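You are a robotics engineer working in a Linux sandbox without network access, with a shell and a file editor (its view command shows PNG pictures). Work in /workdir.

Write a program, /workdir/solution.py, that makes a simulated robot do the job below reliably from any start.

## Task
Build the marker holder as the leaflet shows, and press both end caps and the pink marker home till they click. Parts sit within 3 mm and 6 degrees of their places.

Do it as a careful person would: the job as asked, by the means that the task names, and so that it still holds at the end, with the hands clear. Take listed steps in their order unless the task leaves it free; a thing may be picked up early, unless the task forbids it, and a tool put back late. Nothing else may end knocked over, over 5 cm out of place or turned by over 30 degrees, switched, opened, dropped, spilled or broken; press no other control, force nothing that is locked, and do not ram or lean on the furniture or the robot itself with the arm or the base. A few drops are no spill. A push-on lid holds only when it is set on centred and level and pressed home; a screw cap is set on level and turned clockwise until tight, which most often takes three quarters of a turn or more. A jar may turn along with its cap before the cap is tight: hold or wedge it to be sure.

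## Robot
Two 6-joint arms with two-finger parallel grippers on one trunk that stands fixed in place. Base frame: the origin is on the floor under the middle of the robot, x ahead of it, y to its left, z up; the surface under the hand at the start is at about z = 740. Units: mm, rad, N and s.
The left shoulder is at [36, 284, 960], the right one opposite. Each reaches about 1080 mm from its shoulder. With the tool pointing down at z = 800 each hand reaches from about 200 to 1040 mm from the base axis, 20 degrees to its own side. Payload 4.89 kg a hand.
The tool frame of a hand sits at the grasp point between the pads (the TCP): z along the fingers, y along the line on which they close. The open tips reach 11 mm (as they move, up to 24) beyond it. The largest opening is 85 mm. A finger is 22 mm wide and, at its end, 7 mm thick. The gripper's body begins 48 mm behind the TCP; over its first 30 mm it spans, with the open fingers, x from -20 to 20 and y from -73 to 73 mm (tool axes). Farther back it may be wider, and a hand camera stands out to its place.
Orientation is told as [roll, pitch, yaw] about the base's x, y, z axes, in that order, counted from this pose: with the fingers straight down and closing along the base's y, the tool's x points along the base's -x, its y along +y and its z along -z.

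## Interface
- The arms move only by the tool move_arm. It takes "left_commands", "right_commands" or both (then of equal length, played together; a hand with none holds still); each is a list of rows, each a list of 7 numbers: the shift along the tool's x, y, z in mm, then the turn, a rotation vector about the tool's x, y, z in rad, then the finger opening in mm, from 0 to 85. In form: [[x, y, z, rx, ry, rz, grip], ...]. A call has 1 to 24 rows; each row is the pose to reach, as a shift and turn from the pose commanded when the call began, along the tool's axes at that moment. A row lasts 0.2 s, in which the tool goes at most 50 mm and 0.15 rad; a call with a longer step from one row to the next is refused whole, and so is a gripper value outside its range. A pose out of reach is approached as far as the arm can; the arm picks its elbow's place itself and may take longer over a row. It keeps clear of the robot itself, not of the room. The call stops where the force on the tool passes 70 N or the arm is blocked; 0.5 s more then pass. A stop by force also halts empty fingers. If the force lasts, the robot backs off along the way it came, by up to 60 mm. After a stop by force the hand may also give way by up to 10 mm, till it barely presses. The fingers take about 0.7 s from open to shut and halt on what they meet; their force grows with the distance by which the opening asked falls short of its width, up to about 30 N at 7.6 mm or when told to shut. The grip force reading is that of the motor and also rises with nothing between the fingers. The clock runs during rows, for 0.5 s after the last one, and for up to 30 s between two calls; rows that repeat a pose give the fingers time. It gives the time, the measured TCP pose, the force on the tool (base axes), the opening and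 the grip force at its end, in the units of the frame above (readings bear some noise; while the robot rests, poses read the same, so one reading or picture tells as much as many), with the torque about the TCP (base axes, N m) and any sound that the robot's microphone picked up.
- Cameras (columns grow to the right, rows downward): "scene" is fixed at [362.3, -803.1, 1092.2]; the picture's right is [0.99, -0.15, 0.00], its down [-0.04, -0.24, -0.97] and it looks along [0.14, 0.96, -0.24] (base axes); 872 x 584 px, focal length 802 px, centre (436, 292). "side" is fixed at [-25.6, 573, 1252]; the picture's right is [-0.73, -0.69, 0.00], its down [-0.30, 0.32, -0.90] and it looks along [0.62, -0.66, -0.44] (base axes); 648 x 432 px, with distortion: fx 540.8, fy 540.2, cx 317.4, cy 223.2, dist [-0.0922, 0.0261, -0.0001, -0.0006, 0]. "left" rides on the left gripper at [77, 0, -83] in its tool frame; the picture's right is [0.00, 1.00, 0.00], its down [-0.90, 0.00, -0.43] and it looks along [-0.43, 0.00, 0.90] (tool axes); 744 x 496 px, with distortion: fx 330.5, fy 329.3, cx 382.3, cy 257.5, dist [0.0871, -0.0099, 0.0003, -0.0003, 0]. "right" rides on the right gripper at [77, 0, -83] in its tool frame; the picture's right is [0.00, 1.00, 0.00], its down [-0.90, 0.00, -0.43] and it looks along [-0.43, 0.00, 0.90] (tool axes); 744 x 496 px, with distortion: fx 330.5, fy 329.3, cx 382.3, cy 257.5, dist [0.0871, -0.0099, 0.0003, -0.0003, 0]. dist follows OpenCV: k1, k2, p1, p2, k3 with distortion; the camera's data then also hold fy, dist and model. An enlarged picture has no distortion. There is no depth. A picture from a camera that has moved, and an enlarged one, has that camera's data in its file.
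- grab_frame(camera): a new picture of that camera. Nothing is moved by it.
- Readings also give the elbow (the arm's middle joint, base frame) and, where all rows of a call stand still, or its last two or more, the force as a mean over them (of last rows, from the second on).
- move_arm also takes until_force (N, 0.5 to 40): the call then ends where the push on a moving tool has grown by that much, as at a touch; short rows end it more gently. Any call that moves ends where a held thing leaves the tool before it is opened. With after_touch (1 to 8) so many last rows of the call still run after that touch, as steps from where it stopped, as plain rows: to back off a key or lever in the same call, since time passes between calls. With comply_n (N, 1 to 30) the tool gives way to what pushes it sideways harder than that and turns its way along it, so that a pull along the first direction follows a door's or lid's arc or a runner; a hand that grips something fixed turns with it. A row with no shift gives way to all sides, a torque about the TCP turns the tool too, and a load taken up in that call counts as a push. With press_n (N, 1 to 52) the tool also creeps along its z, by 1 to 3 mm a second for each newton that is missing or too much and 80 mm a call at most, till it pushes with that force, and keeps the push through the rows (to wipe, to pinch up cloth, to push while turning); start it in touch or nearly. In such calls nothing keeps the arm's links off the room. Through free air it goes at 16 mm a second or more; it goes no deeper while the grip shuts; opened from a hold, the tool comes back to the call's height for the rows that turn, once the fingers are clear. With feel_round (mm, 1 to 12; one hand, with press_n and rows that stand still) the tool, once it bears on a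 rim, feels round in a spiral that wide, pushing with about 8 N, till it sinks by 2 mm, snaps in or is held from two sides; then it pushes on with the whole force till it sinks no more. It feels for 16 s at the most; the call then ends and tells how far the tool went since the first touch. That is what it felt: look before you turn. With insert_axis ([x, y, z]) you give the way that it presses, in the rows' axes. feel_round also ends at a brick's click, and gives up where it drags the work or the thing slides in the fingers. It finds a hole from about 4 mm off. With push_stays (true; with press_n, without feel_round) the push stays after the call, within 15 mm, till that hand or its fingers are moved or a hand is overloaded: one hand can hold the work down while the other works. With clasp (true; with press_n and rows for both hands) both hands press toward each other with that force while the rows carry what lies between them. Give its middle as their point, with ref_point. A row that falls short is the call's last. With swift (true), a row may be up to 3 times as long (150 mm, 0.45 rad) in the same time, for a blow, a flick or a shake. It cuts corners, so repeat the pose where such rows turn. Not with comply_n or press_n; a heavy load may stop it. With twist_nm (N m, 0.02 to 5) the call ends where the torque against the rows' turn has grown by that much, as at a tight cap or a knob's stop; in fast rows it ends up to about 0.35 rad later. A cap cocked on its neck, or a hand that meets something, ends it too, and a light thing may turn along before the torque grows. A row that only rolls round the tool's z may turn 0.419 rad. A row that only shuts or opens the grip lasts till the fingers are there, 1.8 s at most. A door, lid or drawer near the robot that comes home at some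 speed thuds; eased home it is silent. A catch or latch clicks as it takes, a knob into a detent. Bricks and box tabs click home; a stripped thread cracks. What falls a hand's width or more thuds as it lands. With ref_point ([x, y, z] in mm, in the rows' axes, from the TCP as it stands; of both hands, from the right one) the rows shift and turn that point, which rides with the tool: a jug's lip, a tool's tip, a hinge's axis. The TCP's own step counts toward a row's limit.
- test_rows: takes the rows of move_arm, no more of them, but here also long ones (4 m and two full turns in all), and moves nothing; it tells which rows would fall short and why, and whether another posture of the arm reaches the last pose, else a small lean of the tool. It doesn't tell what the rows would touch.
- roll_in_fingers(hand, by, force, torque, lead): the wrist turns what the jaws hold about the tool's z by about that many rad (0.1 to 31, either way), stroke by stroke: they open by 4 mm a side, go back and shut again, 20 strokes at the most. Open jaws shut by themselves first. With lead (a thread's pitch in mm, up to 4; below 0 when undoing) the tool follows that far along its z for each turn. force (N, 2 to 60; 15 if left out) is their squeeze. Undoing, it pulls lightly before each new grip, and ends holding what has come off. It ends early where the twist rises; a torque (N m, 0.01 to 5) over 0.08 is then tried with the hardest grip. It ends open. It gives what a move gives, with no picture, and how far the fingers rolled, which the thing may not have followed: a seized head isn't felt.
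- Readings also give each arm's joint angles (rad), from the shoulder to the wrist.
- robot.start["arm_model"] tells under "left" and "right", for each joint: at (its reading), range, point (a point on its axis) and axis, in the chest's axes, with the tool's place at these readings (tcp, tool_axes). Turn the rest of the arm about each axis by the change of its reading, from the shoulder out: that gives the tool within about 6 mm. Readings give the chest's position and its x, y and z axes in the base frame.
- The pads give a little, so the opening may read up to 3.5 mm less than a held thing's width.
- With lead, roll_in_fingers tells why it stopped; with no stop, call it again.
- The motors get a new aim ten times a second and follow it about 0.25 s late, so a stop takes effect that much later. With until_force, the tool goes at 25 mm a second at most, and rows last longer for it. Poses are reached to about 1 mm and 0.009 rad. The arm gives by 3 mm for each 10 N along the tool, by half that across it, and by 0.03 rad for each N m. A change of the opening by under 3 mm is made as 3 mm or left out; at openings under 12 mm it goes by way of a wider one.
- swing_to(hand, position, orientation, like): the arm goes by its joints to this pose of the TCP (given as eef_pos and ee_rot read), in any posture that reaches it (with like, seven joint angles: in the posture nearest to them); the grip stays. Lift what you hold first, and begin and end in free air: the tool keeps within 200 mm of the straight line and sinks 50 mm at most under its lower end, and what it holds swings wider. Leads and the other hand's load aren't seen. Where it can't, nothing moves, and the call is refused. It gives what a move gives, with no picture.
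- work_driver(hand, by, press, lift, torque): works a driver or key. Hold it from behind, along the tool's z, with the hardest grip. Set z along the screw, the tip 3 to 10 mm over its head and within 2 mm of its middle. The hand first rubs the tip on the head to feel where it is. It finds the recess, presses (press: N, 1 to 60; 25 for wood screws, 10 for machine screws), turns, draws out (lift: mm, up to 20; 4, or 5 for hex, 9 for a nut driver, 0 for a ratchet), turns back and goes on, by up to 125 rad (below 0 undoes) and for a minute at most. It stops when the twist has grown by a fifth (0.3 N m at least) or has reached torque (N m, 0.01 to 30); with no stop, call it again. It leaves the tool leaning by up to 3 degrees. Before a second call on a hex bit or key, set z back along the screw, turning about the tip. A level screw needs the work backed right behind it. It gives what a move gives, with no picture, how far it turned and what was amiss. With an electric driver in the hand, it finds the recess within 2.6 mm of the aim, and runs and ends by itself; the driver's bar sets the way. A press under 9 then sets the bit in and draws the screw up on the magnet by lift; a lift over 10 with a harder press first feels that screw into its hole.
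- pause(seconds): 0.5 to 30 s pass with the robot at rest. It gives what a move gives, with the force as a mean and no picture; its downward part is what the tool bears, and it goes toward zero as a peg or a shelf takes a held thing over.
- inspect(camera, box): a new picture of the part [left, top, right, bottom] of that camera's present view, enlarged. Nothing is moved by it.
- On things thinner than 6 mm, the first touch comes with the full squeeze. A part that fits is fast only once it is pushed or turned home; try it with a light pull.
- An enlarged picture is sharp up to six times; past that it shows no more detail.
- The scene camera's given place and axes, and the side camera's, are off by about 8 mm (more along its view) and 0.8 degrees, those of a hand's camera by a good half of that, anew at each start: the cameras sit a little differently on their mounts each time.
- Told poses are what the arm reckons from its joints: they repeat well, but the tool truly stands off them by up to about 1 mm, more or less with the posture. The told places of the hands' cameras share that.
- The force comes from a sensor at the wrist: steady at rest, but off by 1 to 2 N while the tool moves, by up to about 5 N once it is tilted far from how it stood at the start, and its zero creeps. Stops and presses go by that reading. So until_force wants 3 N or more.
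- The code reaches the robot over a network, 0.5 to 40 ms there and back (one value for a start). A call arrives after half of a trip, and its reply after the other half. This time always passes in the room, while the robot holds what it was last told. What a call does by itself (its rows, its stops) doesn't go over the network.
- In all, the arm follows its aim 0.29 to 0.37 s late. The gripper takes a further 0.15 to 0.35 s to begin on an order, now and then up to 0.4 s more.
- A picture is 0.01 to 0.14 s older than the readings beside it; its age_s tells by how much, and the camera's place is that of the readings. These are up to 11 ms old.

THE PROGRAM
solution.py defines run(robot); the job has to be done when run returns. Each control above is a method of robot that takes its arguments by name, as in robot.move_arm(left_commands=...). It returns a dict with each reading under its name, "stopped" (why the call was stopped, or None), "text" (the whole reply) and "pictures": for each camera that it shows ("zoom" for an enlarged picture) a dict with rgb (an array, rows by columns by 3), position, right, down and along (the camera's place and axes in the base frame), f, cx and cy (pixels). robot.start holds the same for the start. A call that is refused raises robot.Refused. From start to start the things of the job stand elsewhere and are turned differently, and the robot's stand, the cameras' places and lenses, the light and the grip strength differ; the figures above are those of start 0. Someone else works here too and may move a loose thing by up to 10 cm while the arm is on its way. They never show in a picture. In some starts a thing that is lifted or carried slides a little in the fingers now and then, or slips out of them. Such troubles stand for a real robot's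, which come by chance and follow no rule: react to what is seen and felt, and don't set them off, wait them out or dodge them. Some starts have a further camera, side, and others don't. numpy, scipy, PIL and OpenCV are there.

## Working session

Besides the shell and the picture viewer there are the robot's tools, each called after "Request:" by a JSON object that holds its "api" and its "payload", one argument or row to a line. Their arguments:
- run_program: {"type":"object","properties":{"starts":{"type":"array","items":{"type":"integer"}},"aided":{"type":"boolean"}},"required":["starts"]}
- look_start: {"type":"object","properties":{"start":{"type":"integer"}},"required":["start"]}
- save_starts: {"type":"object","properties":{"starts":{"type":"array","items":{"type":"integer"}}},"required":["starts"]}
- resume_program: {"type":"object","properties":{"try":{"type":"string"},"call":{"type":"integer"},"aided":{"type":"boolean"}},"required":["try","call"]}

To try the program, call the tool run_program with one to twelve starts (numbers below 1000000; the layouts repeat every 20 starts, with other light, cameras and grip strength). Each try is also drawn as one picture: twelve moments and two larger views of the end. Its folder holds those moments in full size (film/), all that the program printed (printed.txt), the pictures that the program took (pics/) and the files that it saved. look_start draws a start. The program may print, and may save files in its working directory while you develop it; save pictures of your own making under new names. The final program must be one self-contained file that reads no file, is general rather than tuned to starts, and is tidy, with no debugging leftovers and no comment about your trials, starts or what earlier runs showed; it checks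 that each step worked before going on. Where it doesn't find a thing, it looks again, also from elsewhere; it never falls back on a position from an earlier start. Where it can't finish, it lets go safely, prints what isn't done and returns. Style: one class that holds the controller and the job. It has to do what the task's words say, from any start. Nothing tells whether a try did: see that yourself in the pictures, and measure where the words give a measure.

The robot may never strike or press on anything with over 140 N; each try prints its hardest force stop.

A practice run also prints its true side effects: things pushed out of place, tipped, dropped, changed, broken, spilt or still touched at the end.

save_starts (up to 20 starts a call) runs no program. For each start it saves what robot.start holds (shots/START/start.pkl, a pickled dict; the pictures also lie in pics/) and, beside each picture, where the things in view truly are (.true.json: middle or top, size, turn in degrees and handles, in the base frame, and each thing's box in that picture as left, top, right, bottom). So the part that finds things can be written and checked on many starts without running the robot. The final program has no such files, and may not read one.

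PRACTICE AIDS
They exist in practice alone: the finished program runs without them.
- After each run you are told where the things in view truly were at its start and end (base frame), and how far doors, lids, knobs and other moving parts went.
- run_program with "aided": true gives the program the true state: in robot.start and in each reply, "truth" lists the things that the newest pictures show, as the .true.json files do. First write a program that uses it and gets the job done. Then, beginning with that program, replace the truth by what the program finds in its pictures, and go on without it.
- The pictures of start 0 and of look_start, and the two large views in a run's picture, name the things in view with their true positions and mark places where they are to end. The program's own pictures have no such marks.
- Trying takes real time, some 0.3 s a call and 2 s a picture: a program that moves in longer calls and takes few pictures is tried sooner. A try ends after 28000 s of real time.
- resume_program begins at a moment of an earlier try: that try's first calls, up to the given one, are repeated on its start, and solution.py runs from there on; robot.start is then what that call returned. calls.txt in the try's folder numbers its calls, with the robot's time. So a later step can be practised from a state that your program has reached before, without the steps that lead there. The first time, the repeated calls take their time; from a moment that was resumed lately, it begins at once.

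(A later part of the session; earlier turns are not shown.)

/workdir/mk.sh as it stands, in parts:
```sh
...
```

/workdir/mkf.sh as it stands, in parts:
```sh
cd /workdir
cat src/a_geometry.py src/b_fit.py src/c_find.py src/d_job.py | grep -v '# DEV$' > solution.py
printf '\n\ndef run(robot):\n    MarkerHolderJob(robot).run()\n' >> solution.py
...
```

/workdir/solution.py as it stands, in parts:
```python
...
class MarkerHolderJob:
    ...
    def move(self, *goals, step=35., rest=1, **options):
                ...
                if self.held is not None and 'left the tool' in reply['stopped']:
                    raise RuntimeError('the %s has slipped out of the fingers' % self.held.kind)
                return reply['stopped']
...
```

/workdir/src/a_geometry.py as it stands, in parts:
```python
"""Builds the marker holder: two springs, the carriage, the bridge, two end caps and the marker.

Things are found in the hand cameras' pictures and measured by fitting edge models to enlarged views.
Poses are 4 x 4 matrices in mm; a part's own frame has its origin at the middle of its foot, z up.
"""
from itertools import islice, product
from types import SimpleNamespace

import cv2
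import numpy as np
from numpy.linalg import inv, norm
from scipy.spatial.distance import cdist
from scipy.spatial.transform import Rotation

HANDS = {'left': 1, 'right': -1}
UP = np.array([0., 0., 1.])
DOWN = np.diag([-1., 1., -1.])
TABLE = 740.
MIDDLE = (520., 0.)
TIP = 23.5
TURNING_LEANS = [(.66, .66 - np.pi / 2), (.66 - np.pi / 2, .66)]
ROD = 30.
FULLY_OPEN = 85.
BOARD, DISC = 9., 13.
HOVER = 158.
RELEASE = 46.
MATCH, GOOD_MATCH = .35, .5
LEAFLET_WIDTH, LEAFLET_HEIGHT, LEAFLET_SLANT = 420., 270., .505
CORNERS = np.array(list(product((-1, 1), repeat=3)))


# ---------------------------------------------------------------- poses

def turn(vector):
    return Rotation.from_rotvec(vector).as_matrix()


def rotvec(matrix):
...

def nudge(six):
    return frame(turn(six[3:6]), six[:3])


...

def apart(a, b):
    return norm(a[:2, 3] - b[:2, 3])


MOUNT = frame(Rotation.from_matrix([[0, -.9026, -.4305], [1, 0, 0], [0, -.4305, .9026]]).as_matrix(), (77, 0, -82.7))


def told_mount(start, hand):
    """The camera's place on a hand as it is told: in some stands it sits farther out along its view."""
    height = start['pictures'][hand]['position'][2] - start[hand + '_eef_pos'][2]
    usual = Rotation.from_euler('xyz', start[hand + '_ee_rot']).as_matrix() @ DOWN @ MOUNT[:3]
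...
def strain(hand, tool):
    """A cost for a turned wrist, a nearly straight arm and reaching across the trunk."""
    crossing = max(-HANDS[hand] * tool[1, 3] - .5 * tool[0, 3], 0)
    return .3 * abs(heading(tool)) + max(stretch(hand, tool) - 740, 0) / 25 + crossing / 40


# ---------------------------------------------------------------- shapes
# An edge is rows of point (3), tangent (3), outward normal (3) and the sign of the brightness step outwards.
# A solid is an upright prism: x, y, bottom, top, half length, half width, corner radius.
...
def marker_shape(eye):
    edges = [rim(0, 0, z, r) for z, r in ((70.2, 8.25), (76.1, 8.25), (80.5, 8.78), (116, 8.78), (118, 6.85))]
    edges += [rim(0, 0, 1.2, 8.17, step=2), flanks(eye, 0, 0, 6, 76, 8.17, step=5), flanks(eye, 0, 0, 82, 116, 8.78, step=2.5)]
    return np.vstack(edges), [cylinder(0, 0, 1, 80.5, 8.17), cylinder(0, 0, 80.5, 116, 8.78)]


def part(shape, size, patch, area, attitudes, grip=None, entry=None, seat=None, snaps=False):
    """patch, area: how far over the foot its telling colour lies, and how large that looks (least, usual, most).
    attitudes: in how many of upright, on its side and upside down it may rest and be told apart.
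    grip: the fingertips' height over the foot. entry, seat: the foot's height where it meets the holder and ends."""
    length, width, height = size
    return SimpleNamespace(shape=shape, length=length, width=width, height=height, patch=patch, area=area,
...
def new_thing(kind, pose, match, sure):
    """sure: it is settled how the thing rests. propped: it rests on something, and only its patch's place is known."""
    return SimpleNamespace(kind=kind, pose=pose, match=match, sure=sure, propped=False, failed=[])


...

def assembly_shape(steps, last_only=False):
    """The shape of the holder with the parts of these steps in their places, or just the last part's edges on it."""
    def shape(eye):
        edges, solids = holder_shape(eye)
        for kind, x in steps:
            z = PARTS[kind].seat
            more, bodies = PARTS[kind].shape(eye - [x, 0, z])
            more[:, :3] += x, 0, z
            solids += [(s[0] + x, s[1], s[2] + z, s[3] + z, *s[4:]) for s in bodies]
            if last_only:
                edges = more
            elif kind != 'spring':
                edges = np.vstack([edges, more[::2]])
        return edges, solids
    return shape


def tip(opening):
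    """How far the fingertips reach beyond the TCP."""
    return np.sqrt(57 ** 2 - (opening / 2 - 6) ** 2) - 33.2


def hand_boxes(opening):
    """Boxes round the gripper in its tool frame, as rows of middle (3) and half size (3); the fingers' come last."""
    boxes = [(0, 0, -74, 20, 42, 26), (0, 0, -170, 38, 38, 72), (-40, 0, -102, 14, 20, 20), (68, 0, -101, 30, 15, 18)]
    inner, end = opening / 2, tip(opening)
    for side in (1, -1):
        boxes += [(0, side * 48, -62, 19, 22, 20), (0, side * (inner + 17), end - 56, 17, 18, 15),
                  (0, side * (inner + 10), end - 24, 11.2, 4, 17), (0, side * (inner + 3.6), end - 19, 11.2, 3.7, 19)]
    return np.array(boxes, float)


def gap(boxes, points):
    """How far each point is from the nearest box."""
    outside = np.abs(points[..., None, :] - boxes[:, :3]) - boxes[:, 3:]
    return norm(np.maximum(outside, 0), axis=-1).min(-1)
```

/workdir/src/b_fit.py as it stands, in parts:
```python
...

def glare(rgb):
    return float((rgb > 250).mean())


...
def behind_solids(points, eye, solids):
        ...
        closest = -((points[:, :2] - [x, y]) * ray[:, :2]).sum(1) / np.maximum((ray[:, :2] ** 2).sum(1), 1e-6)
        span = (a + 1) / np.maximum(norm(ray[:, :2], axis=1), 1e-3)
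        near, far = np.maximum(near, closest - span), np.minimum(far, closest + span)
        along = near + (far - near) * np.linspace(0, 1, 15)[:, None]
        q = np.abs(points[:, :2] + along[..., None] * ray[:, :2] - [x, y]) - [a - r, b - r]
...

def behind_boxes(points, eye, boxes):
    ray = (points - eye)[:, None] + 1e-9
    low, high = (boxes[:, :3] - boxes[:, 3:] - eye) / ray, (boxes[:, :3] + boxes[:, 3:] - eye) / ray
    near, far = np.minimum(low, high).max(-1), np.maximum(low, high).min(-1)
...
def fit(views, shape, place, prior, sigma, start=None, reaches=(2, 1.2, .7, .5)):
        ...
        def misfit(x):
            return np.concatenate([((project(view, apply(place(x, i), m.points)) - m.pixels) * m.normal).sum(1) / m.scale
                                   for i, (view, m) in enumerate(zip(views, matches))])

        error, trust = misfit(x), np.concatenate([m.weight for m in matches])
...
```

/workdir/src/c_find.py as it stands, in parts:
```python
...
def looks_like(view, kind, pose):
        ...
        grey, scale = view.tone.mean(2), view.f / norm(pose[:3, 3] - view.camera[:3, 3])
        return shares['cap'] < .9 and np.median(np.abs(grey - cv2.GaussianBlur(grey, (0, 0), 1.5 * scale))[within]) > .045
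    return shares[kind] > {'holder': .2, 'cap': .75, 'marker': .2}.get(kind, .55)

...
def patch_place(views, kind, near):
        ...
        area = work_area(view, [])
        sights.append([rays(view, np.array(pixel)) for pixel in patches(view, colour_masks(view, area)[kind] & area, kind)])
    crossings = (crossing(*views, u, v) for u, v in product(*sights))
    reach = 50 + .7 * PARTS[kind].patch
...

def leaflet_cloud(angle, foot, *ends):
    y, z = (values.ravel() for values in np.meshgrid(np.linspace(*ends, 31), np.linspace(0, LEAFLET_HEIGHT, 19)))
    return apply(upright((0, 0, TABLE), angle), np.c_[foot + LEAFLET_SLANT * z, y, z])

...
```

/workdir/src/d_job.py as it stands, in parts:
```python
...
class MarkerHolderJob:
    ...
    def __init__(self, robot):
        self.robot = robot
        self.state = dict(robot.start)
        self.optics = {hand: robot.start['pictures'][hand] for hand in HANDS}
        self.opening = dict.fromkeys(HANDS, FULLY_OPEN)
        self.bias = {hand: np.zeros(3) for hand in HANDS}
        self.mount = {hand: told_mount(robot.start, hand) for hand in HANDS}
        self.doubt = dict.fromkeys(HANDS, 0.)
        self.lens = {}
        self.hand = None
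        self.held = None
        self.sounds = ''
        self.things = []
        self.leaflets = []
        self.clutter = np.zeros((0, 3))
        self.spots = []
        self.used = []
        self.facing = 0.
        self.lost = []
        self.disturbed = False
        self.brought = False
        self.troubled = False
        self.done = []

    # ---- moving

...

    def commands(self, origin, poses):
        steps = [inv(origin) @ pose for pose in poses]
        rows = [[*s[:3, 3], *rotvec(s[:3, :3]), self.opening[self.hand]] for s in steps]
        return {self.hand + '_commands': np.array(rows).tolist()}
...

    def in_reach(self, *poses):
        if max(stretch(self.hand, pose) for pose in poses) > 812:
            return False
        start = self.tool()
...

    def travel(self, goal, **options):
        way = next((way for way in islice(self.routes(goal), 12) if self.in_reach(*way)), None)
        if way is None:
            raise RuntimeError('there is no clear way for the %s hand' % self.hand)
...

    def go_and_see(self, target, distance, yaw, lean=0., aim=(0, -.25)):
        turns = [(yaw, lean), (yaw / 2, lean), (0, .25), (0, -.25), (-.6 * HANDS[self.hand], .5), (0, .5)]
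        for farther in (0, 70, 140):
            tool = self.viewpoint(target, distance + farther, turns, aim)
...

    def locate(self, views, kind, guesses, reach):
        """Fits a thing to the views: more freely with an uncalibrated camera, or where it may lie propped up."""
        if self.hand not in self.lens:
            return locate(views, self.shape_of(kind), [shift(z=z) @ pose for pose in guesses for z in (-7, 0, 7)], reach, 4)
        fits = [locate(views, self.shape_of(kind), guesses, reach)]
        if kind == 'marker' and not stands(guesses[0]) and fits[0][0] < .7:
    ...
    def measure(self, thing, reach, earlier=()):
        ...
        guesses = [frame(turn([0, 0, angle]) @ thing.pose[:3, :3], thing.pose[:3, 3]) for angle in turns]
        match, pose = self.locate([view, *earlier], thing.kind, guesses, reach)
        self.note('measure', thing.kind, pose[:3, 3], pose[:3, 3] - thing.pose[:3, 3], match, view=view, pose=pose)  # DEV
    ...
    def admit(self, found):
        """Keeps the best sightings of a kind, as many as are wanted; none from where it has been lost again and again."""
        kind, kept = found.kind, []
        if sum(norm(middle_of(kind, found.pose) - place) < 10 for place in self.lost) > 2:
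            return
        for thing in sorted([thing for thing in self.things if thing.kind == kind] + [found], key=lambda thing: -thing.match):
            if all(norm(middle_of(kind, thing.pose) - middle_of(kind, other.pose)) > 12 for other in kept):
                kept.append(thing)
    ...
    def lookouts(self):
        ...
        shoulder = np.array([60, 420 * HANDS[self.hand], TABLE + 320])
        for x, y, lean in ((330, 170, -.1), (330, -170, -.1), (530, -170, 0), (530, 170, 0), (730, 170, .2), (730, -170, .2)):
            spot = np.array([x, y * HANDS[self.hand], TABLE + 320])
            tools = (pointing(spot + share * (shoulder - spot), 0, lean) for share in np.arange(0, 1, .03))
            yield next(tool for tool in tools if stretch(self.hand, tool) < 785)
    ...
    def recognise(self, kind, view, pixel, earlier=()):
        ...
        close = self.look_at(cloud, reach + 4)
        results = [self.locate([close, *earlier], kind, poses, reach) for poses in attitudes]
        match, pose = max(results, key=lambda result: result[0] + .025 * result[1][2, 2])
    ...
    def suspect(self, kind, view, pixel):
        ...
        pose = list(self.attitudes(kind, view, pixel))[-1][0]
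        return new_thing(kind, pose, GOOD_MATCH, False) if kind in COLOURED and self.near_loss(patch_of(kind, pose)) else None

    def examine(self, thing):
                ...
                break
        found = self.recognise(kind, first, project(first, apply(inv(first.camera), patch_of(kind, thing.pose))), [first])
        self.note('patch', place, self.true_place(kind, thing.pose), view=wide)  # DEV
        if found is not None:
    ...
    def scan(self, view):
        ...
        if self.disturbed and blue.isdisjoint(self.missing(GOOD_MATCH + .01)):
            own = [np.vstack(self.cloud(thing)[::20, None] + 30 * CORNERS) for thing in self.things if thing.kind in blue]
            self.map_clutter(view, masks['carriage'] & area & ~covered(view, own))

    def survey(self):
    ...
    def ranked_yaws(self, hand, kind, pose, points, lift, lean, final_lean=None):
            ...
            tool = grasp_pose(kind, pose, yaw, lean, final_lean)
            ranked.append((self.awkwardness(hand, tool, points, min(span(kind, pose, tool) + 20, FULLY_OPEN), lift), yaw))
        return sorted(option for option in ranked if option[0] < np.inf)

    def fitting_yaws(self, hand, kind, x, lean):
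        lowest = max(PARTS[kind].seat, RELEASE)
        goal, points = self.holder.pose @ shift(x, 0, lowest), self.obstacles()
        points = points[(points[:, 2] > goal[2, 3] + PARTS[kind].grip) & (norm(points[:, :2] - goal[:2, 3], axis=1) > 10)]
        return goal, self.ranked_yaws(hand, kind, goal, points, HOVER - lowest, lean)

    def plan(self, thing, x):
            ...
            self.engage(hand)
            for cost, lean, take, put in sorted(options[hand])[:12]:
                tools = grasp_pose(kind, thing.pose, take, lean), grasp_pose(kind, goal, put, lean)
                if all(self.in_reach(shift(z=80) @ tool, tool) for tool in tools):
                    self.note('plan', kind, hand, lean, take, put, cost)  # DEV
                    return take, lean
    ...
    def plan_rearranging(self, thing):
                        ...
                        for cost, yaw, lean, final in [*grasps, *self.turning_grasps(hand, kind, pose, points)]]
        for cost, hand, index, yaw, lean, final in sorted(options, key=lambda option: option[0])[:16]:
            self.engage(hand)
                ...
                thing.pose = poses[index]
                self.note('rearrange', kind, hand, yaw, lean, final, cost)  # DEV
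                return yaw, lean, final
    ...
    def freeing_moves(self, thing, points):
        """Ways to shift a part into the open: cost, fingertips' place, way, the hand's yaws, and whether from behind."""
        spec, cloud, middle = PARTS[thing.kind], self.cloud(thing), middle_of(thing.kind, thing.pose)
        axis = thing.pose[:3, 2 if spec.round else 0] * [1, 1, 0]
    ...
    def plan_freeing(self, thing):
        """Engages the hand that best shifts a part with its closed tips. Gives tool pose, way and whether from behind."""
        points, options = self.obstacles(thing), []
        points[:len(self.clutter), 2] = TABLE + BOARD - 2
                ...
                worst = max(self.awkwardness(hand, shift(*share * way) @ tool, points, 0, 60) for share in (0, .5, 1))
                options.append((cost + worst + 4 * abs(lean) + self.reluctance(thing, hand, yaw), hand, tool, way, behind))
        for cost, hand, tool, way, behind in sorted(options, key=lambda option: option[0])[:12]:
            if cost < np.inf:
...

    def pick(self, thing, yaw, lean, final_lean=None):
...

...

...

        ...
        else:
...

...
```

```bash
cd /workdir && cat > t1.py <<'EOF'
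from sub import sub
sub('src/a_geometry.py',
('"""Builds the marker holder', '# ---------------------------------------------------------------- poses'),
'''"""Builds the marker holder: two springs, the carriage, the bridge, two end caps and the marker.

Things are found in the hand cameras' pictures and measured by fitting edge models to enlarged views.
Each part is picked up, measured in the fingers, lined up over the holder, lowered by feel and checked in place.
A part that has been moved or has fallen is sought again and, where need be, pushed free and stood up first.
Poses are 4 x 4 matrices in mm; a part's own frame has its origin at the middle of its foot, z up.
"""
from itertools import islice, product
from types import SimpleNamespace

import cv2
import numpy as np
from numpy.linalg import inv, norm
from scipy.spatial.distance import cdist
from scipy.spatial.transform import Rotation

UP = np.array([0., 0., 1.])
CORNERS = np.array(list(product((-1, 1), repeat=3)))

HANDS = {'left': 1, 'right': -1}    # the sign of y on each hand's side
DOWN = np.diag([-1., 1., -1.])      # the tool's axes with the fingers straight down
FULLY_OPEN = 85.
TIP = 23.5                          # how far the closed fingertips reach beyond the TCP
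TURNING_LEANS = [(.66, .66 - np.pi / 2), (.66 - np.pi / 2, .66)]    # from and to, for a quarter turn of a held part

TABLE = 740.
MIDDLE = (520., 0.)                 # where both hands reach well
BOARD, DISC = 9., 13.               # the thickness of the peg board and of the holder's foot
LEAFLET_WIDTH, LEAFLET_HEIGHT, LEAFLET_SLANT = 420., 270., .505

ROD = 30.                           # the rods' distance from the holder's middle
HOVER = 158.                        # the height of a held part's foot that clears the rods
RELEASE = 46.                       # the lowest that the fingers bring a foot; a spring slides on from there
MATCH, GOOD_MATCH = .35, .5         # shares of a shape's edges that a picture has to show


''',
'''def nudge(six):
''', '''def nudge(six):
    """The pose for a shift (3) and a rotation vector (3)."""
''',
'''def apart(a, b):
''', '''def apart(a, b):
    """The level distance between two poses."""
''',
'''MOUNT = frame(Rotation.from_matrix([[0, -.9026, -.4305], [1, 0, 0], [0, -.4305, .9026]]).as_matrix(), (77, 0, -82.7))


def told_mount(start, hand):
    """The camera's place on a hand as it is told: in some stands it sits farther out along its view."""
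''', '''# ---------------------------------------------------------------- the arm

MOUNT = frame(Rotation.from_matrix([[0, -.9026, -.4305], [1, 0, 0], [0, -.4305, .9026]]).as_matrix(), (77, 0, -82.7))


def told_mount(start, hand):
    """The camera's pose in a hand's tool frame, moved along its view to agree with the first readings."""
''',
'''    edges += [rim(0, 0, 1.2, 8.17, step=2), flanks(eye, 0, 0, 6, 76, 8.17, step=5), flanks(eye, 0, 0, 82, 116, 8.78, step=2.5)]
''', '''    edges += [rim(0, 0, 1.2, 8.17, step=2), flanks(eye, 0, 0, 6, 76, 8.17, step=5),
              flanks(eye, 0, 0, 82, 116, 8.78, step=2.5)]
''',
('def tip(opening):', None), '',
'''# ---------------------------------------------------------------- shapes
''', '''def tip(opening):
    """How far the fingertips reach beyond the TCP."""
    return np.sqrt(57 ** 2 - (opening / 2 - 6) ** 2) - 33.2


def hand_boxes(opening):
    """Boxes round the gripper in its tool frame, as rows of middle (3) and half size (3); the fingers' come last."""
    boxes = [(0, 0, -74, 20, 42, 26), (0, 0, -170, 38, 38, 72), (-40, 0, -102, 14, 20, 20), (68, 0, -101, 30, 15, 18)]
    inner, end = opening / 2, tip(opening)
    for side in (1, -1):
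        boxes += [(0, side * 48, -62, 19, 22, 20), (0, side * (inner + 17), end - 56, 17, 18, 15),
                  (0, side * (inner + 10), end - 24, 11.2, 4, 17), (0, side * (inner + 3.6), end - 19, 11.2, 3.7, 19)]
    return np.array(boxes, float)


def gap(boxes, points):
    """How far each point is from the nearest box."""
    outside = np.abs(points[..., None, :] - boxes[:, :3]) - boxes[:, 3:]
    return norm(np.maximum(outside, 0), axis=-1).min(-1)


# ---------------------------------------------------------------- shapes
# A shape gives the edges and the solids of a thing as seen from an eye point, in the thing's own frame.
''',
'''def part(shape, size, patch, area, attitudes, grip=None, entry=None, seat=None, snaps=False):
    """patch, area: how far over the foot its telling colour lies, and how large that looks (least, usual, most).
    attitudes: in how many of upright, on its side and upside down it may rest and be told apart.
    grip: the fingertips' height over the foot. entry, seat: the foot's height where it meets the holder and ends."""
''', '''def assembly_shape(steps, last_only=False):
    """The shape of the holder with the parts of these steps in their places, or just the last part's edges on it."""
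    def shape(eye):
        edges, solids = holder_shape(eye)
        for kind, x in steps:
            z = PARTS[kind].seat
            more, bodies = PARTS[kind].shape(eye - [x, 0, z])
            more[:, :3] += x, 0, z
            solids += [(s[0] + x, s[1], s[2] + z, s[3] + z, *s[4:]) for s in bodies]
            if last_only:
                edges = more
            elif kind != 'spring':
                edges = np.vstack([edges, more[::2]])
        return edges, solids
    return shape


# ---------------------------------------------------------------- parts and grasps

def part(shape, size, patch, area, attitudes, grip=None, entry=None, seat=None, snaps=False):
    """What is known of a kind of part.

    patch, area: how far over the foot its telling colour lies, and how large that looks (least, usual, most).
    attitudes: in how many of upright, on its side and upside down it may rest and be told apart.
    grip: the fingertips' height over the foot. entry, seat: the foot's height where it meets the holder and ends.
    """
''',
'''    """sure: it is settled how the thing rests. propped: it rests on something, and only its patch's place is known."""
    return SimpleNamespace(kind=kind, pose=pose, match=match, sure=sure, propped=False, failed=[])
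''', '''    """What is known of one thing in the room.

    sure: it is settled how it rests. propped: it rests on something, and only its patch's place is known.
    failed: the hands and yaws with which taking it went wrong.
    Once it is held: its pose in the tool frame (grasp), its size between the fingers (span), whether it has
    shifted too far there to be measured (askew), and how often it has been brought to the holder (tries).
    """
    return SimpleNamespace(kind=kind, pose=pose, match=match, sure=sure, propped=False, failed=[],
                           grasp=None, span=0., askew=False, tries=0)
''')
s=open('src/a_geometry.py').read()
i=s.rindex('def assembly_shape'); s=s[:i].rstrip('\n')+'\n\n\n'
open('src/a_geometry.py','w').write(s)

sub('src/b_fit.py',
'''def glare(rgb):
''','''def glare(rgb):
    """The share of a picture that is overexposed."""
''',
'''        span = (a + 1) / np.maximum(norm(ray[:, :2], axis=1), 1e-3)
        near, far = np.maximum(near, closest - span), np.minimum(far, closest + span)
''','''        leeway = (a + 1) / np.maximum(norm(ray[:, :2], axis=1), 1e-3)
        near, far = np.maximum(near, closest - leeway), np.minimum(far, closest + leeway)
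''',
'''def behind_boxes(points, eye, boxes):
''','''def behind_boxes(points, eye, boxes):
    """Which points the boxes hide from eye."""
''',
'''            return np.concatenate([((project(view, apply(place(x, i), m.points)) - m.pixels) * m.normal).sum(1) / m.scale
                                   for i, (view, m) in enumerate(zip(views, matches))])
''','''            offsets = (project(views[i], apply(place(x, i), m.points)) - m.pixels for i, m in enumerate(matches))
            return np.concatenate([(offset * m.normal).sum(1) / m.scale for offset, m in zip(offsets, matches)])
''')

sub('src/c_find.py',
'''        return shares['cap'] < .9 and np.median(np.abs(grey - cv2.GaussianBlur(grey, (0, 0), 1.5 * scale))[within]) > .045
''','''        pattern = np.abs(grey - cv2.GaussianBlur(grey, (0, 0), 1.5 * scale))
        return shares['cap'] < .9 and np.median(pattern[within]) > .045
''',
'''        sights.append([rays(view, np.array(pixel)) for pixel in patches(view, colour_masks(view, area)[kind] & area, kind)])
''','''        pixels = patches(view, colour_masks(view, area)[kind] & area, kind)
        sights.append([rays(view, np.array(pixel)) for pixel in pixels])
''',
'''def leaflet_cloud(angle, foot, *ends):
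''','''def leaflet_cloud(angle, foot, *ends):
    """Points on a leaflet's slanting face, between these two places along its foot."""
''')

sub('src/d_job.py',
('        self.robot = robot\n','    # ---- moving'),
'''        self.robot = robot
        self.state = dict(robot.start)
        self.optics = {hand: robot.start['pictures'][hand] for hand in HANDS}
        self.opening = dict.fromkeys(HANDS, FULLY_OPEN)
        self.mount = {hand: told_mount(robot.start, hand) for hand in HANDS}
        self.bias = {hand: np.zeros(3) for hand in HANDS}   # from the TCP as it is read to where its camera has it
        self.lens = {}                          # for each calibrated hand: from its told camera to the true one
        self.doubt = dict.fromkeys(HANDS, 0.)   # what speaks against using a hand
        self.hand = None                        # the working hand
        self.held = None                        # the thing in it
        self.sounds = ''                        # heard since the present part was brought to the holder
        self.things = []                        # the holder and the loose parts, as far as they are known
        self.leaflets = []                      # point clouds of tall obstacles
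        self.clutter = np.zeros((0, 3))         # points on low obstacles
        self.spots = []                         # places at which the table has been seen to bear a part
        self.used = []                          # places at which a part has been set down
        self.lost = []                          # places from which a thing has gone
        self.facing = 0.                        # the holder's yaw
        self.disturbed = False                  # parts may no longer be standing upright
        self.brought = False                    # the present step's part may be on the holder
        self.troubled = False                   # the last action ended in a setback
        self.done = []

''',
'''    def commands(self, origin, poses):
''','''    def commands(self, origin, poses):
        """The rows that take the working hand from origin through these poses."""
''',
'''    def in_reach(self, *poses):
''','''    def in_reach(self, *poses):
        """Whether the working hand can reach all these poses."""
''',
'''    def travel(self, goal, **options):
''','''    def travel(self, goal, **options):
        """Goes to goal by the first clear way that is in reach."""
''',
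'''    def go_and_see(self, target, distance, yaw, lean=0., aim=(0, -.25)):
''','''    def go_and_see(self, target, distance, yaw, lean=0., aim=(0, -.25)):
        """Brings the camera to look at target, as near to this distance, yaw and lean as there is room for."""
''',
'''    def locate(self, views, kind, guesses, reach):''','''    def fit_thing(self, views, kind, guesses, reach):''',
'''            return locate(views, self.shape_of(kind), [shift(z=z) @ pose for pose in guesses for z in (-7, 0, 7)], reach, 4)
''','''            guesses = [shift(z=z) @ pose for pose in guesses for z in (-7, 0, 7)]
            return locate(views, self.shape_of(kind), guesses, reach, 4)
''',
'match, pose = self.locate(','match, pose = self.fit_thing(',
'results = [self.locate(','results = [self.fit_thing(',
'''        """Keeps the best sightings of a kind, as many as are wanted; none from where it has been lost again and again."""
        kind, kept = found.kind, []
''','''        """Keeps the best sightings of a kind, as many as are wanted; none from where it keeps being lost."""
        kind, kept = found.kind, []
''',
'''        for thing in sorted([thing for thing in self.things if thing.kind == kind] + [found], key=lambda thing: -thing.match):
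''','''        sightings = [thing for thing in self.things if thing.kind == kind] + [found]
        for thing in sorted(sightings, key=lambda thing: -thing.match):
''',
'''        for x, y, lean in ((330, 170, -.1), (330, -170, -.1), (530, -170, 0), (530, 170, 0), (730, 170, .2), (730, -170, .2)):
''','''        for x, y, lean in ((330, 170, -.1), (330, -170, -.1), (530, -170, 0),
                           (530, 170, 0), (730, 170, .2), (730, -170, .2)):
''',
'''        return new_thing(kind, pose, GOOD_MATCH, False) if kind in COLOURED and self.near_loss(patch_of(kind, pose)) else None
''','''        likely = kind in COLOURED and self.near_loss(patch_of(kind, pose))
        return new_thing(kind, pose, GOOD_MATCH, False) if likely else None
''',
'''        found = self.recognise(kind, first, project(first, apply(inv(first.camera), patch_of(kind, thing.pose))), [first])
''','''        pixel = project(first, apply(inv(first.camera), patch_of(kind, thing.pose)))
        found = self.recognise(kind, first, pixel, [first])
''',
'''            own = [np.vstack(self.cloud(thing)[::20, None] + 30 * CORNERS) for thing in self.things if thing.kind in blue]
''','''            own = [np.vstack(self.cloud(thing)[::20, None] + 30 * CORNERS)
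                   for thing in self.things if thing.kind in blue]
''',
'''            ranked.append((self.awkwardness(hand, tool, points, min(span(kind, pose, tool) + 20, FULLY_OPEN), lift), yaw))
''','''            opening = min(span(kind, pose, tool) + 20, FULLY_OPEN)
            ranked.append((self.awkwardness(hand, tool, points, opening, lift), yaw))
''',
'''    def fitting_yaws(self, hand, kind, x, lean):
''','''    def fitting_yaws(self, hand, kind, x, lean):
        """The pose at which a part is let go at x on the holder, and the ranked yaws for holding it there."""
''',
'''        points = points[(points[:, 2] > goal[2, 3] + PARTS[kind].grip) & (norm(points[:, :2] - goal[:2, 3], axis=1) > 10)]
        return goal, self.ranked_yaws(hand, kind, goal, points, HOVER - lowest, lean)
''','''        beside = (points[:, 2] > goal[2, 3] + PARTS[kind].grip) & (norm(points[:, :2] - goal[:2, 3], axis=1) > 10)
        return goal, self.ranked_yaws(hand, kind, goal, points[beside], HOVER - lowest, lean)
''',
'for cost, lean, take, put in sorted(options[hand])[:12]:','for _, lean, take, put in sorted(options[hand])[:12]:',
"take, put, cost)  # DEV","take, put, _)  # DEV",
'for cost, hand, index, yaw, lean, final in sorted(options, key=lambda option: option[0])[:16]:','for _, hand, index, yaw, lean, final in sorted(options, key=lambda option: option[0])[:16]:',
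"lean, final, cost)  # DEV","lean, final, _)  # DEV",
'''        """Ways to shift a part into the open: cost, fingertips' place, way, the hand's yaws, and whether from behind."""
''','''        """Ways to shift a part into the open: cost, fingertips' place, way, hand's yaws, and whether from behind."""
''',
'''        """Engages the hand that best shifts a part with its closed tips. Gives tool pose, way and whether from behind."""
''','''        """Engages the hand that best shifts a part with closed tips. Gives tool pose, way and whether from behind."""
''',
'''                options.append((cost + worst + 4 * abs(lean) + self.reluctance(thing, hand, yaw), hand, tool, way, behind))
''','''                total = cost + worst + 4 * abs(lean) + self.reluctance(thing, hand, yaw)
                options.append((total, hand, tool, way, behind))
''',
'''    def pick(self, thing, yaw, lean, final_lean=None):
''','''    def pick(self, thing, yaw, lean, final_lean=None):
        """Goes down to a part, measuring it anew on the way, grips it and lifts it."""
''',
'''    def by_faces(self):
''','''    def by_faces(self):
        """Whether the fingers hold the part by its top and its foot."""
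''',
'''                turns = (grasp_pose(thing.kind, pose, *grasp[1:]) for grasp in self.turning_grasps(self.hand, thing.kind, pose, points))
                if stands(pose) or not turnable(thing.kind) or any(self.in_reach(shift(z=60) @ turn, turn) for turn in turns):
                    return tool
''','''                if stands(pose) or not turnable(thing.kind):
                    return tool
                for _, *grasp in self.turning_grasps(self.hand, thing.kind, pose, points):
                    turning = grasp_pose(thing.kind, pose, *grasp)
                    if self.in_reach(shift(z=60) @ turning, turning):
                        return tool
''',
'''        touched = self.raise_by(-27, step=3, rest=0, until_force=5) or self.raise_by(24 - tips, step=1, rest=0, until_force=3.5)
''','''        touched = (self.raise_by(-27, step=3, rest=0, until_force=5)
                   or self.raise_by(24 - tips, step=1, rest=0, until_force=3.5))
''',
'''        yaw = next((yaw for yaw in yaws if self.in_reach(*(self.fitting_pose(x, z, yaw) for z in (HOVER, RELEASE)))), None)
''','''        yaw = next((yaw for yaw in yaws
                    if self.in_reach(self.fitting_pose(x, HOVER, yaw), self.fitting_pose(x, RELEASE, yaw))), None)
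''',
('        """Lowers the held part to its seat, feeling','        else:\n            raise RuntimeError(\'the %s does not go on'),
'''        """Lowers the held part to its seat, feeling round to all sides where it is held up, and lets it go."""
        kind, spec, start = self.held.kind, PARTS[self.held.kind], self.tool()
        for x, y, force in ((0, 0, 7), (0, 0, 10), (1.2, 0, 7), (-1.2, 0, 7), (0, 1, 7), (0, -1, 7),
                            (2.4, 0, 7), (-2.4, 0, 7)):
            self.settle(at_height(start @ shift(x, y), self.tool()[2, 3])[:3, 3])
            self.raise_by(max(spec.seat - 5, RELEASE) - self.foot_height(), step=1.5, rest=0, until_force=force)
            self.note('lower', x, y, self.foot_height(), self.state[self.hand + '_wrist_force'])  # DEV
            if self.foot_height() < max(spec.seat, RELEASE) + 5.5:
                break
            self.raise_by(3, step=2)
''',
'''        self.go_and_see(apply(self.holder.pose, [x, 0, spec.seat + spec.height / 2]), 250, heading(self.tool()), aim=(0, .05))
''','''        seat = shift(x, 0, spec.seat)
        self.go_and_see(middle_of(kind, self.holder.pose @ seat), 250, heading(self.tool()), aim=(0, .05))
''',
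'''        view = self.look_at(apply(self.holder.pose @ shift(x, 0, spec.seat), spec.outline), 10)
        pose = inv(view.camera) @ self.holder.pose
        offset, match = fit([view], assembly_shape(self.done + [(kind, x)], last_only=True), lambda x, _: pose @ shift(*x),
                            np.zeros(3), [.2, .2, 1], reaches=(1.5, .7, .5))
''','''        view = self.look_at(apply(self.holder.pose @ seat, spec.outline), 10)
        pose, shape = inv(view.camera) @ self.holder.pose, assembly_shape(self.done + [(kind, x)], last_only=True)
        offset, match = fit([view], shape, lambda way, _: pose @ shift(*way), np.zeros(3), [.2, .2, 1],
                            reaches=(1.5, .7, .5))
''',
'''        except (RuntimeError, self.robot.Refused) as trouble:
            pass  # print('Setback:', trouble)
''','''        except (RuntimeError, ValueError, self.robot.Refused) as trouble:
            print('Setback:', trouble)
''',
'''    def run(self):
        faults = []
''','''    def run(self):
        """Fits the parts in the leaflet's order, each only after the one before is in place, and reports."""
        faults = []
''')
EOF
python3 t1.py && sh mkf.sh && awk 'length>120{print FILENAME": "FNR": "length}' solution.py; grep -n "DEV\|note(\|truth\|open(" solution.py; sed -n 1,60p solution.py; grep -n -B3 -A3 "^# ------" solution.py | grep -c ""
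```

```text
"""Builds the marker holder: two springs, the carriage, the bridge, two end caps and the marker.

Things are found in the hand cameras' pictures and measured by fitting edge models to enlarged views.
Each part is picked up, measured in the fingers, lined up over the holder, lowered by feel and checked in place.
A part that has been moved or has fallen is sought again and, where need be, pushed free and stood up first.
Poses are 4 x 4 matrices in mm; a part's own frame has its origin at the middle of its foot, z up.
"""
from itertools import islice, product
from types import SimpleNamespace

import cv2
import numpy as np
from numpy.linalg import inv, norm
from scipy.spatial.distance import cdist
from scipy.spatial.transform import Rotation

UP = np.array([0., 0., 1.])
CORNERS = np.array(list(product((-1, 1), repeat=3)))

HANDS = {'left': 1, 'right': -1}    # the sign of y on each hand's side
DOWN = np.diag([-1., 1., -1.])      # the tool's axes with the fingers straight down
FULLY_OPEN = 85.
TIP = 23.5                          # how far the closed fingertips reach beyond the TCP
TURNING_LEANS = [(.66, .66 - np.pi / 2), (.66 - np.pi / 2, .66)]    # from and to, for a quarter turn of a held part

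TABLE = 740.
MIDDLE = (520., 0.)                 # where both hands reach well
BOARD, DISC = 9., 13.               # the thickness of the peg board and of the holder's foot
LEAFLET_WIDTH, LEAFLET_HEIGHT, LEAFLET_SLANT = 420., 270., .505

ROD = 30.                           # the rods' distance from the holder's middle
HOVER = 158.                        # the height of a held part's foot that clears the rods
RELEASE = 46.                       # the lowest that the fingers bring a foot; a spring slides on from there
MATCH, GOOD_MATCH = .35, .5         # shares of a shape's edges that a picture has to show


# ---------------------------------------------------------------- poses

def turn(vector):
    return Rotation.from_rotvec(vector).as_matrix()


def rotvec(matrix):
    return Rotation.from_matrix(matrix).as_rotvec()


def frame(rotation=np.eye(3), position=(0, 0, 0)):
    pose = np.eye(4)
    pose[:3, :3], pose[:3, 3] = rotation, position
    return pose


def shift(x=0., y=0., z=0.):
    return frame(position=(x, y, z))


def nudge(six):
    """The pose for a shift (3) and a rotation vector (3)."""
    return frame(turn(six[3:6]), six[:3])

55
```

```bash
cd /workdir && cat > lint.py <<'EOF'
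import ast,builtins,sys,symtable
src=open('solution.py').read(); t=ast.parse(src)
import solution
names=[n for n in ast.walk(t) if isinstance(n,ast.Name)]
loads={n.id for n in names if isinstance(n.ctx,ast.Load)}
top=set(vars(solution))
print('unused top:',[n for n in top if n not in loads and not n.startswith('__')])
def walk(tab):
    for s in tab.get_symbols():
        if tab.get_type()=='function':
            if s.is_global() and s.get_name() not in top and not hasattr(builtins,s.get_name()): print('undefined',tab.get_name(),s.get_name())
            if s.is_local() and s.get_name() in top: print('shadows',tab.get_name(),s.get_name())
    for c in tab.get_children(): walk(c)
walk(symtable.symtable(src,'s','exec'))
for f in ast.walk(t):
    if isinstance(f,ast.FunctionDef):
        L={n.id for n in ast.walk(f) if isinstance(n,ast.Name) and isinstance(n.ctx,ast.Load)}
        S={n.id for n in ast.walk(f) if isinstance(n,ast.Name) and isinstance(n.ctx,ast.Store)}|{a.arg for a in f.args.args}
        u=S-L-{'_','self'}
        if u: print('unused in',f.name,u)
attrs={n.attr for n in ast.walk(t) if isinstance(n,ast.Attribute) and isinstance(n.ctx,ast.Load)}
cls=[c for c in t.body if isinstance(c,ast.ClassDef)][0]
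print('unused methods',[f.name for f in cls.body if isinstance(f,ast.FunctionDef) and f.name not in attrs])
print('unused attrs',{n.attr for n in ast.walk(t) if isinstance(n,ast.Attribute) and isinstance(n.ctx,ast.Store)}-attrs)
EOF
python3 lint.py; grep -H "slipped out\|no longer in" runs/0{15,16,17,18,19,20,24,29,32}_*/log.txt | sed 's/runs.//; s/.log.txt//; s/has slipped out of the fingers//' | cut -c1-120
```

```text
unused top: ['run']
shadows strain crossing
unused in bridge_shape {'eye'}
unused methods ['__init__']
unused attrs set()
015_start105:164 FAIL the carriage  [470.96 110.69 811.22] 
016_start110:84 FAIL the spring  [469.6 -11.08 942.93] 
017_start115:77 FAIL the spring  [487.52 -121.19 942.92] 
017_start115:148 FAIL the spring  [418.23 170.73 825.26] 
017_start115:219 FAIL the carriage  [343.06 70.98 811.32] 
017_start115:250 FAIL the carriage  [342.18 71.23 810.71] 
017_start115:282 FAIL the carriage  [342.17 71.97 810.71] 
017_start115:356 FAIL the bridge  [508.29 -69.46 923.38] 
017_start117:90 FAIL the spring  [809.32 35.47 944.61] 
017_start118:75 FAIL the spring  [352.38 50.48 928.44] 
017_start118:99 FAIL the spring  [373.28 42.01 943.9] 
017_start118:166 FAIL the spring  [354.16 36.65 944.27] 
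017_start118:268 FAIL the carriage  [525.59 164.57 930.92] 
017_start118:337 FAIL the bridge  [381.78 -119.02 805.73] 
017_start118:369 FAIL the bridge  [380.73 -109.16 923.15] 
017_start118:466 FAIL the cap  [390.24 -125.92 925.71] 
017_start119:131 FAIL the spring  [349.01 104.88 929.25] 
017_start119:154 FAIL the carriage  [398.93 237.88 810.01] 
017_start119:249 FAIL the bridge  [418.09 76.16 922.79] 
018_start100:200 FAIL the bridge  [599.77 -168.7 924.12] 
018_start100:290 FAIL the cap  [370.38 62.94 797.47] 
018_start100:318 FAIL the cap  [370.14 64.53 806.35] 
018_start100:385 FAIL the marker  [593.09 47.85 1009.5] 
018_start100:429 FAIL the marker  [596.24 -16.25 1008.63] 
018_start116:273 FAIL the marker  [367.76 186.18 1009.78] 
018_start116:315 FAIL the marker  [385.01 -8.28 986.18] 
018_start117:239 FAIL the bridge  [751.39 -128.95 923.11] 
018_start117:401 FAIL the marker  [829.7 232.84 892.] 
018_start117:436 FAIL the marker  [829.36 232.6 892.68] 
018_start119:282 FAIL the cap  [527.09 -127.63 923.8] 
018_start119:316 FAIL the cap  [546.98 -152.99 807.38] 
019_start120:81 FAIL the bridge  [579.75 -98. 924.4] 
019_start120:411 FAIL the bridge  [571.96 -72.88 922.4] 
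019_start121:111 FAIL the bridge  [454.64 -208.04 922.22] 
019_start121:141 FAIL the bridge  [518.26 -185.41 922.7] 
019_start121:202 FAIL the cap  [450.38 -237.01 924.48] 
019_start121:230 FAIL the cap  [505.94 -138.67 924.73] 
019_start121:343 FAIL the marker  [486.03 -83.31 1008.21] 
019_start122:125 FAIL the bridge  [435.79 -73.41 922.02] 
019_start122:155 FAIL the bridge  [519.44 -11.61 923.31] 
019_start123:86 FAIL the bridge  [633.15 -130.18 924.12] 
019_start123:118 FAIL the bridge  [628.92 -161.76 923.02] 
019_start124:116 FAIL the bridge  [745.95 -95.85 924.59] 
019_start124:146 FAIL the bridge  [770.76 -4.68 923.21] 
019_start126:77 FAIL the bridge  [387.81 -56.83 923.61] 
019_start126:108 FAIL the bridge  [390.13 -58.46 923.13] 
019_start126:167 FAIL the cap  [407.34 -133.88 924.74] 
019_start126:194 FAIL the cap  [407.12 -134.01 924.91] 
019_start126:256 FAIL the marker  [397. 6.06 1010.09] 
020_start120:82 FAIL the bridge  [579.43 -98.16 923.15] 
020_start120:121 FAIL the bridge  [562.82 -94.22 922.39] 
020_start120:204 FAIL the cap  [584.12 12.98 925.14] 
020_start120:298 FAIL the cap  [562.33 -17.6 925.72] 
020_start120:533 FAIL the marker  [594.62 -15.85 1009.05] 
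020_start120:644 FAIL the marker  [596.95 -98.88 1009.86] 
020_start120:761 FAIL the marker  [594.74 -17.55 1010.16] 
020_start121:107 FAIL the bridge  [356.41 -242.24 805.31] 
020_start121:146 FAIL the bridge  [453.55 -207.16 923.56] 
020_start121:222 FAIL the bridge  [516.23 -182.23 924.48] 
020_start121:290 FAIL the cap  [450.21 -236.09 924.2] 
020_start121:319 FAIL the cap  [505.12 -138.79 924.63] 
020_start121:444 FAIL the marker  [486.91 -84.44 1009.] 
020_start121:505 FAIL the marker  [496.54 -103.9 1009.22] 
020_start121:626 FAIL the marker  [485.18 -124.05 1008.97] 
020_start122:129 FAIL the bridge  [436.81 -73.68 922.5] 
020_start122:162 FAIL the bridge  [519.28 -13.82 922.33] 
020_start122:229 FAIL the cap  [523.9 8.31 923.5] 
020_start122:261 FAIL the cap  [471.72 -40.95 925.38] 
020_start122:333 FAIL the marker  [558.17 61.67 1007.96] 
020_start122:367 FAIL the marker  [560.8 39.03 1008.72] 
020_start122:483 FAIL the marker  [560.45 -122.62 1008.37] 
020_start123:88 FAIL the bridge  [633.05 -130.08 922.86] 
020_start123:121 FAIL the bridge  [630.33 -160.26 922.54] 
020_start123:268 FAIL the cap  [611.09 -231.89 924.1] 
020_start123:320 FAIL the cap  [690.45 -158.08 923.73] 
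020_start123:441 FAIL the marker  [634.86 -213.14 1007.67] 
020_start123:624 FAIL the marker  [656.01 -200.38 1008.84] 
020_start123:681 FAIL the marker  [669.36 -192.11 1008.87] 
020_start124:118 FAIL the bridge  [745.39 -96.91 924.34] 
020_start124:151 FAIL the bridge  [769.4 -3.24 923.42] 
020_start124:319 FAIL the cap  [798.32 144.88 925.22] 
020_start126:79 FAIL the bridge  [388.38 -57.55 922.9] 
020_start126:141 FAIL the bridge  [381.28 -57.02 923.04] 
020_start126:427 FAIL the cap  [381.55 -166.12 924.95] 
020_start126:580 FAIL the cap  [409.38 -142.56 924.4] 
020_start126:647 FAIL the marker  [369.74 -24.91 1009.42] 
020_start126:1827 FAIL the marker  [299.44 20.39 805.28] 
020_start126:1878 FAIL the marker  [299.97 20.14 780.93] 
024_start203:140 FAIL the spring  [709.13 56.9 944.72] 
029_start209:305 FAIL the marker  [501.94 255.94 900.92] 
029_start210:75 FAIL the spring  [482.71 71. 826.06] 
029_start210:122 FAIL the spring  [479.34 -91.05 1048.29] 
032_start212:157 FAIL the carriage  [348.07 282.39 809.99] 
032_start216:195 FAIL the bridge  [316.44 -124.95 805.16] 
032_start216:224 FAIL the bridge  [316.28 -133.16 804.84] 
```

```bash
cd /workdir && python3 - <<'EOF'
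from sub import sub
sub('src/a_geometry.py','    crossing = max(-HANDS','    across = max(-HANDS','/ 25 + crossing / 40','/ 25 + across / 40')
EOF
sh mk.sh; cat > ck.sh <<'EOF'
for d in runs/$1_*; do echo "$(basename $d | cut -d_ -f2): $(grep 'FAIL\|END' $d/log.txt | sed 's/has slipped out of the fingers/SLIP/; s/is not where it was/GONE/; s/FAIL the //' | cut -c1-90 | head -${2:-10} | tr '\n' ';') lowers $(grep -c ' lower ' $d/log.txt)"; done
EOF
sh ck.sh 032
```

```text
start212: 157 carriage SLIP [348.07 282.39 809.99] ;376 END 7 [] ; lowers 8
start213: 365 END 7 [] ; lowers 7
start214: 272 cap GONE [472.99 -120.89 812.56] ;371 END 7 [] ; lowers 7
start215: 259 cap does not go on [491.9 -68.24 899.58] ;392 END 7 [] ; lowers 13
start216: 195 bridge SLIP [316.44 -124.95 805.16] ;224 bridge SLIP [316.28 -133.16 804.84] ;428 END 7 [] ; lowers 7
start217: 389 END 7 [] ; lowers 8
start218: 334 END 7 [] ; lowers 8
start219: 333 END 7 [] ; lowers 7
```

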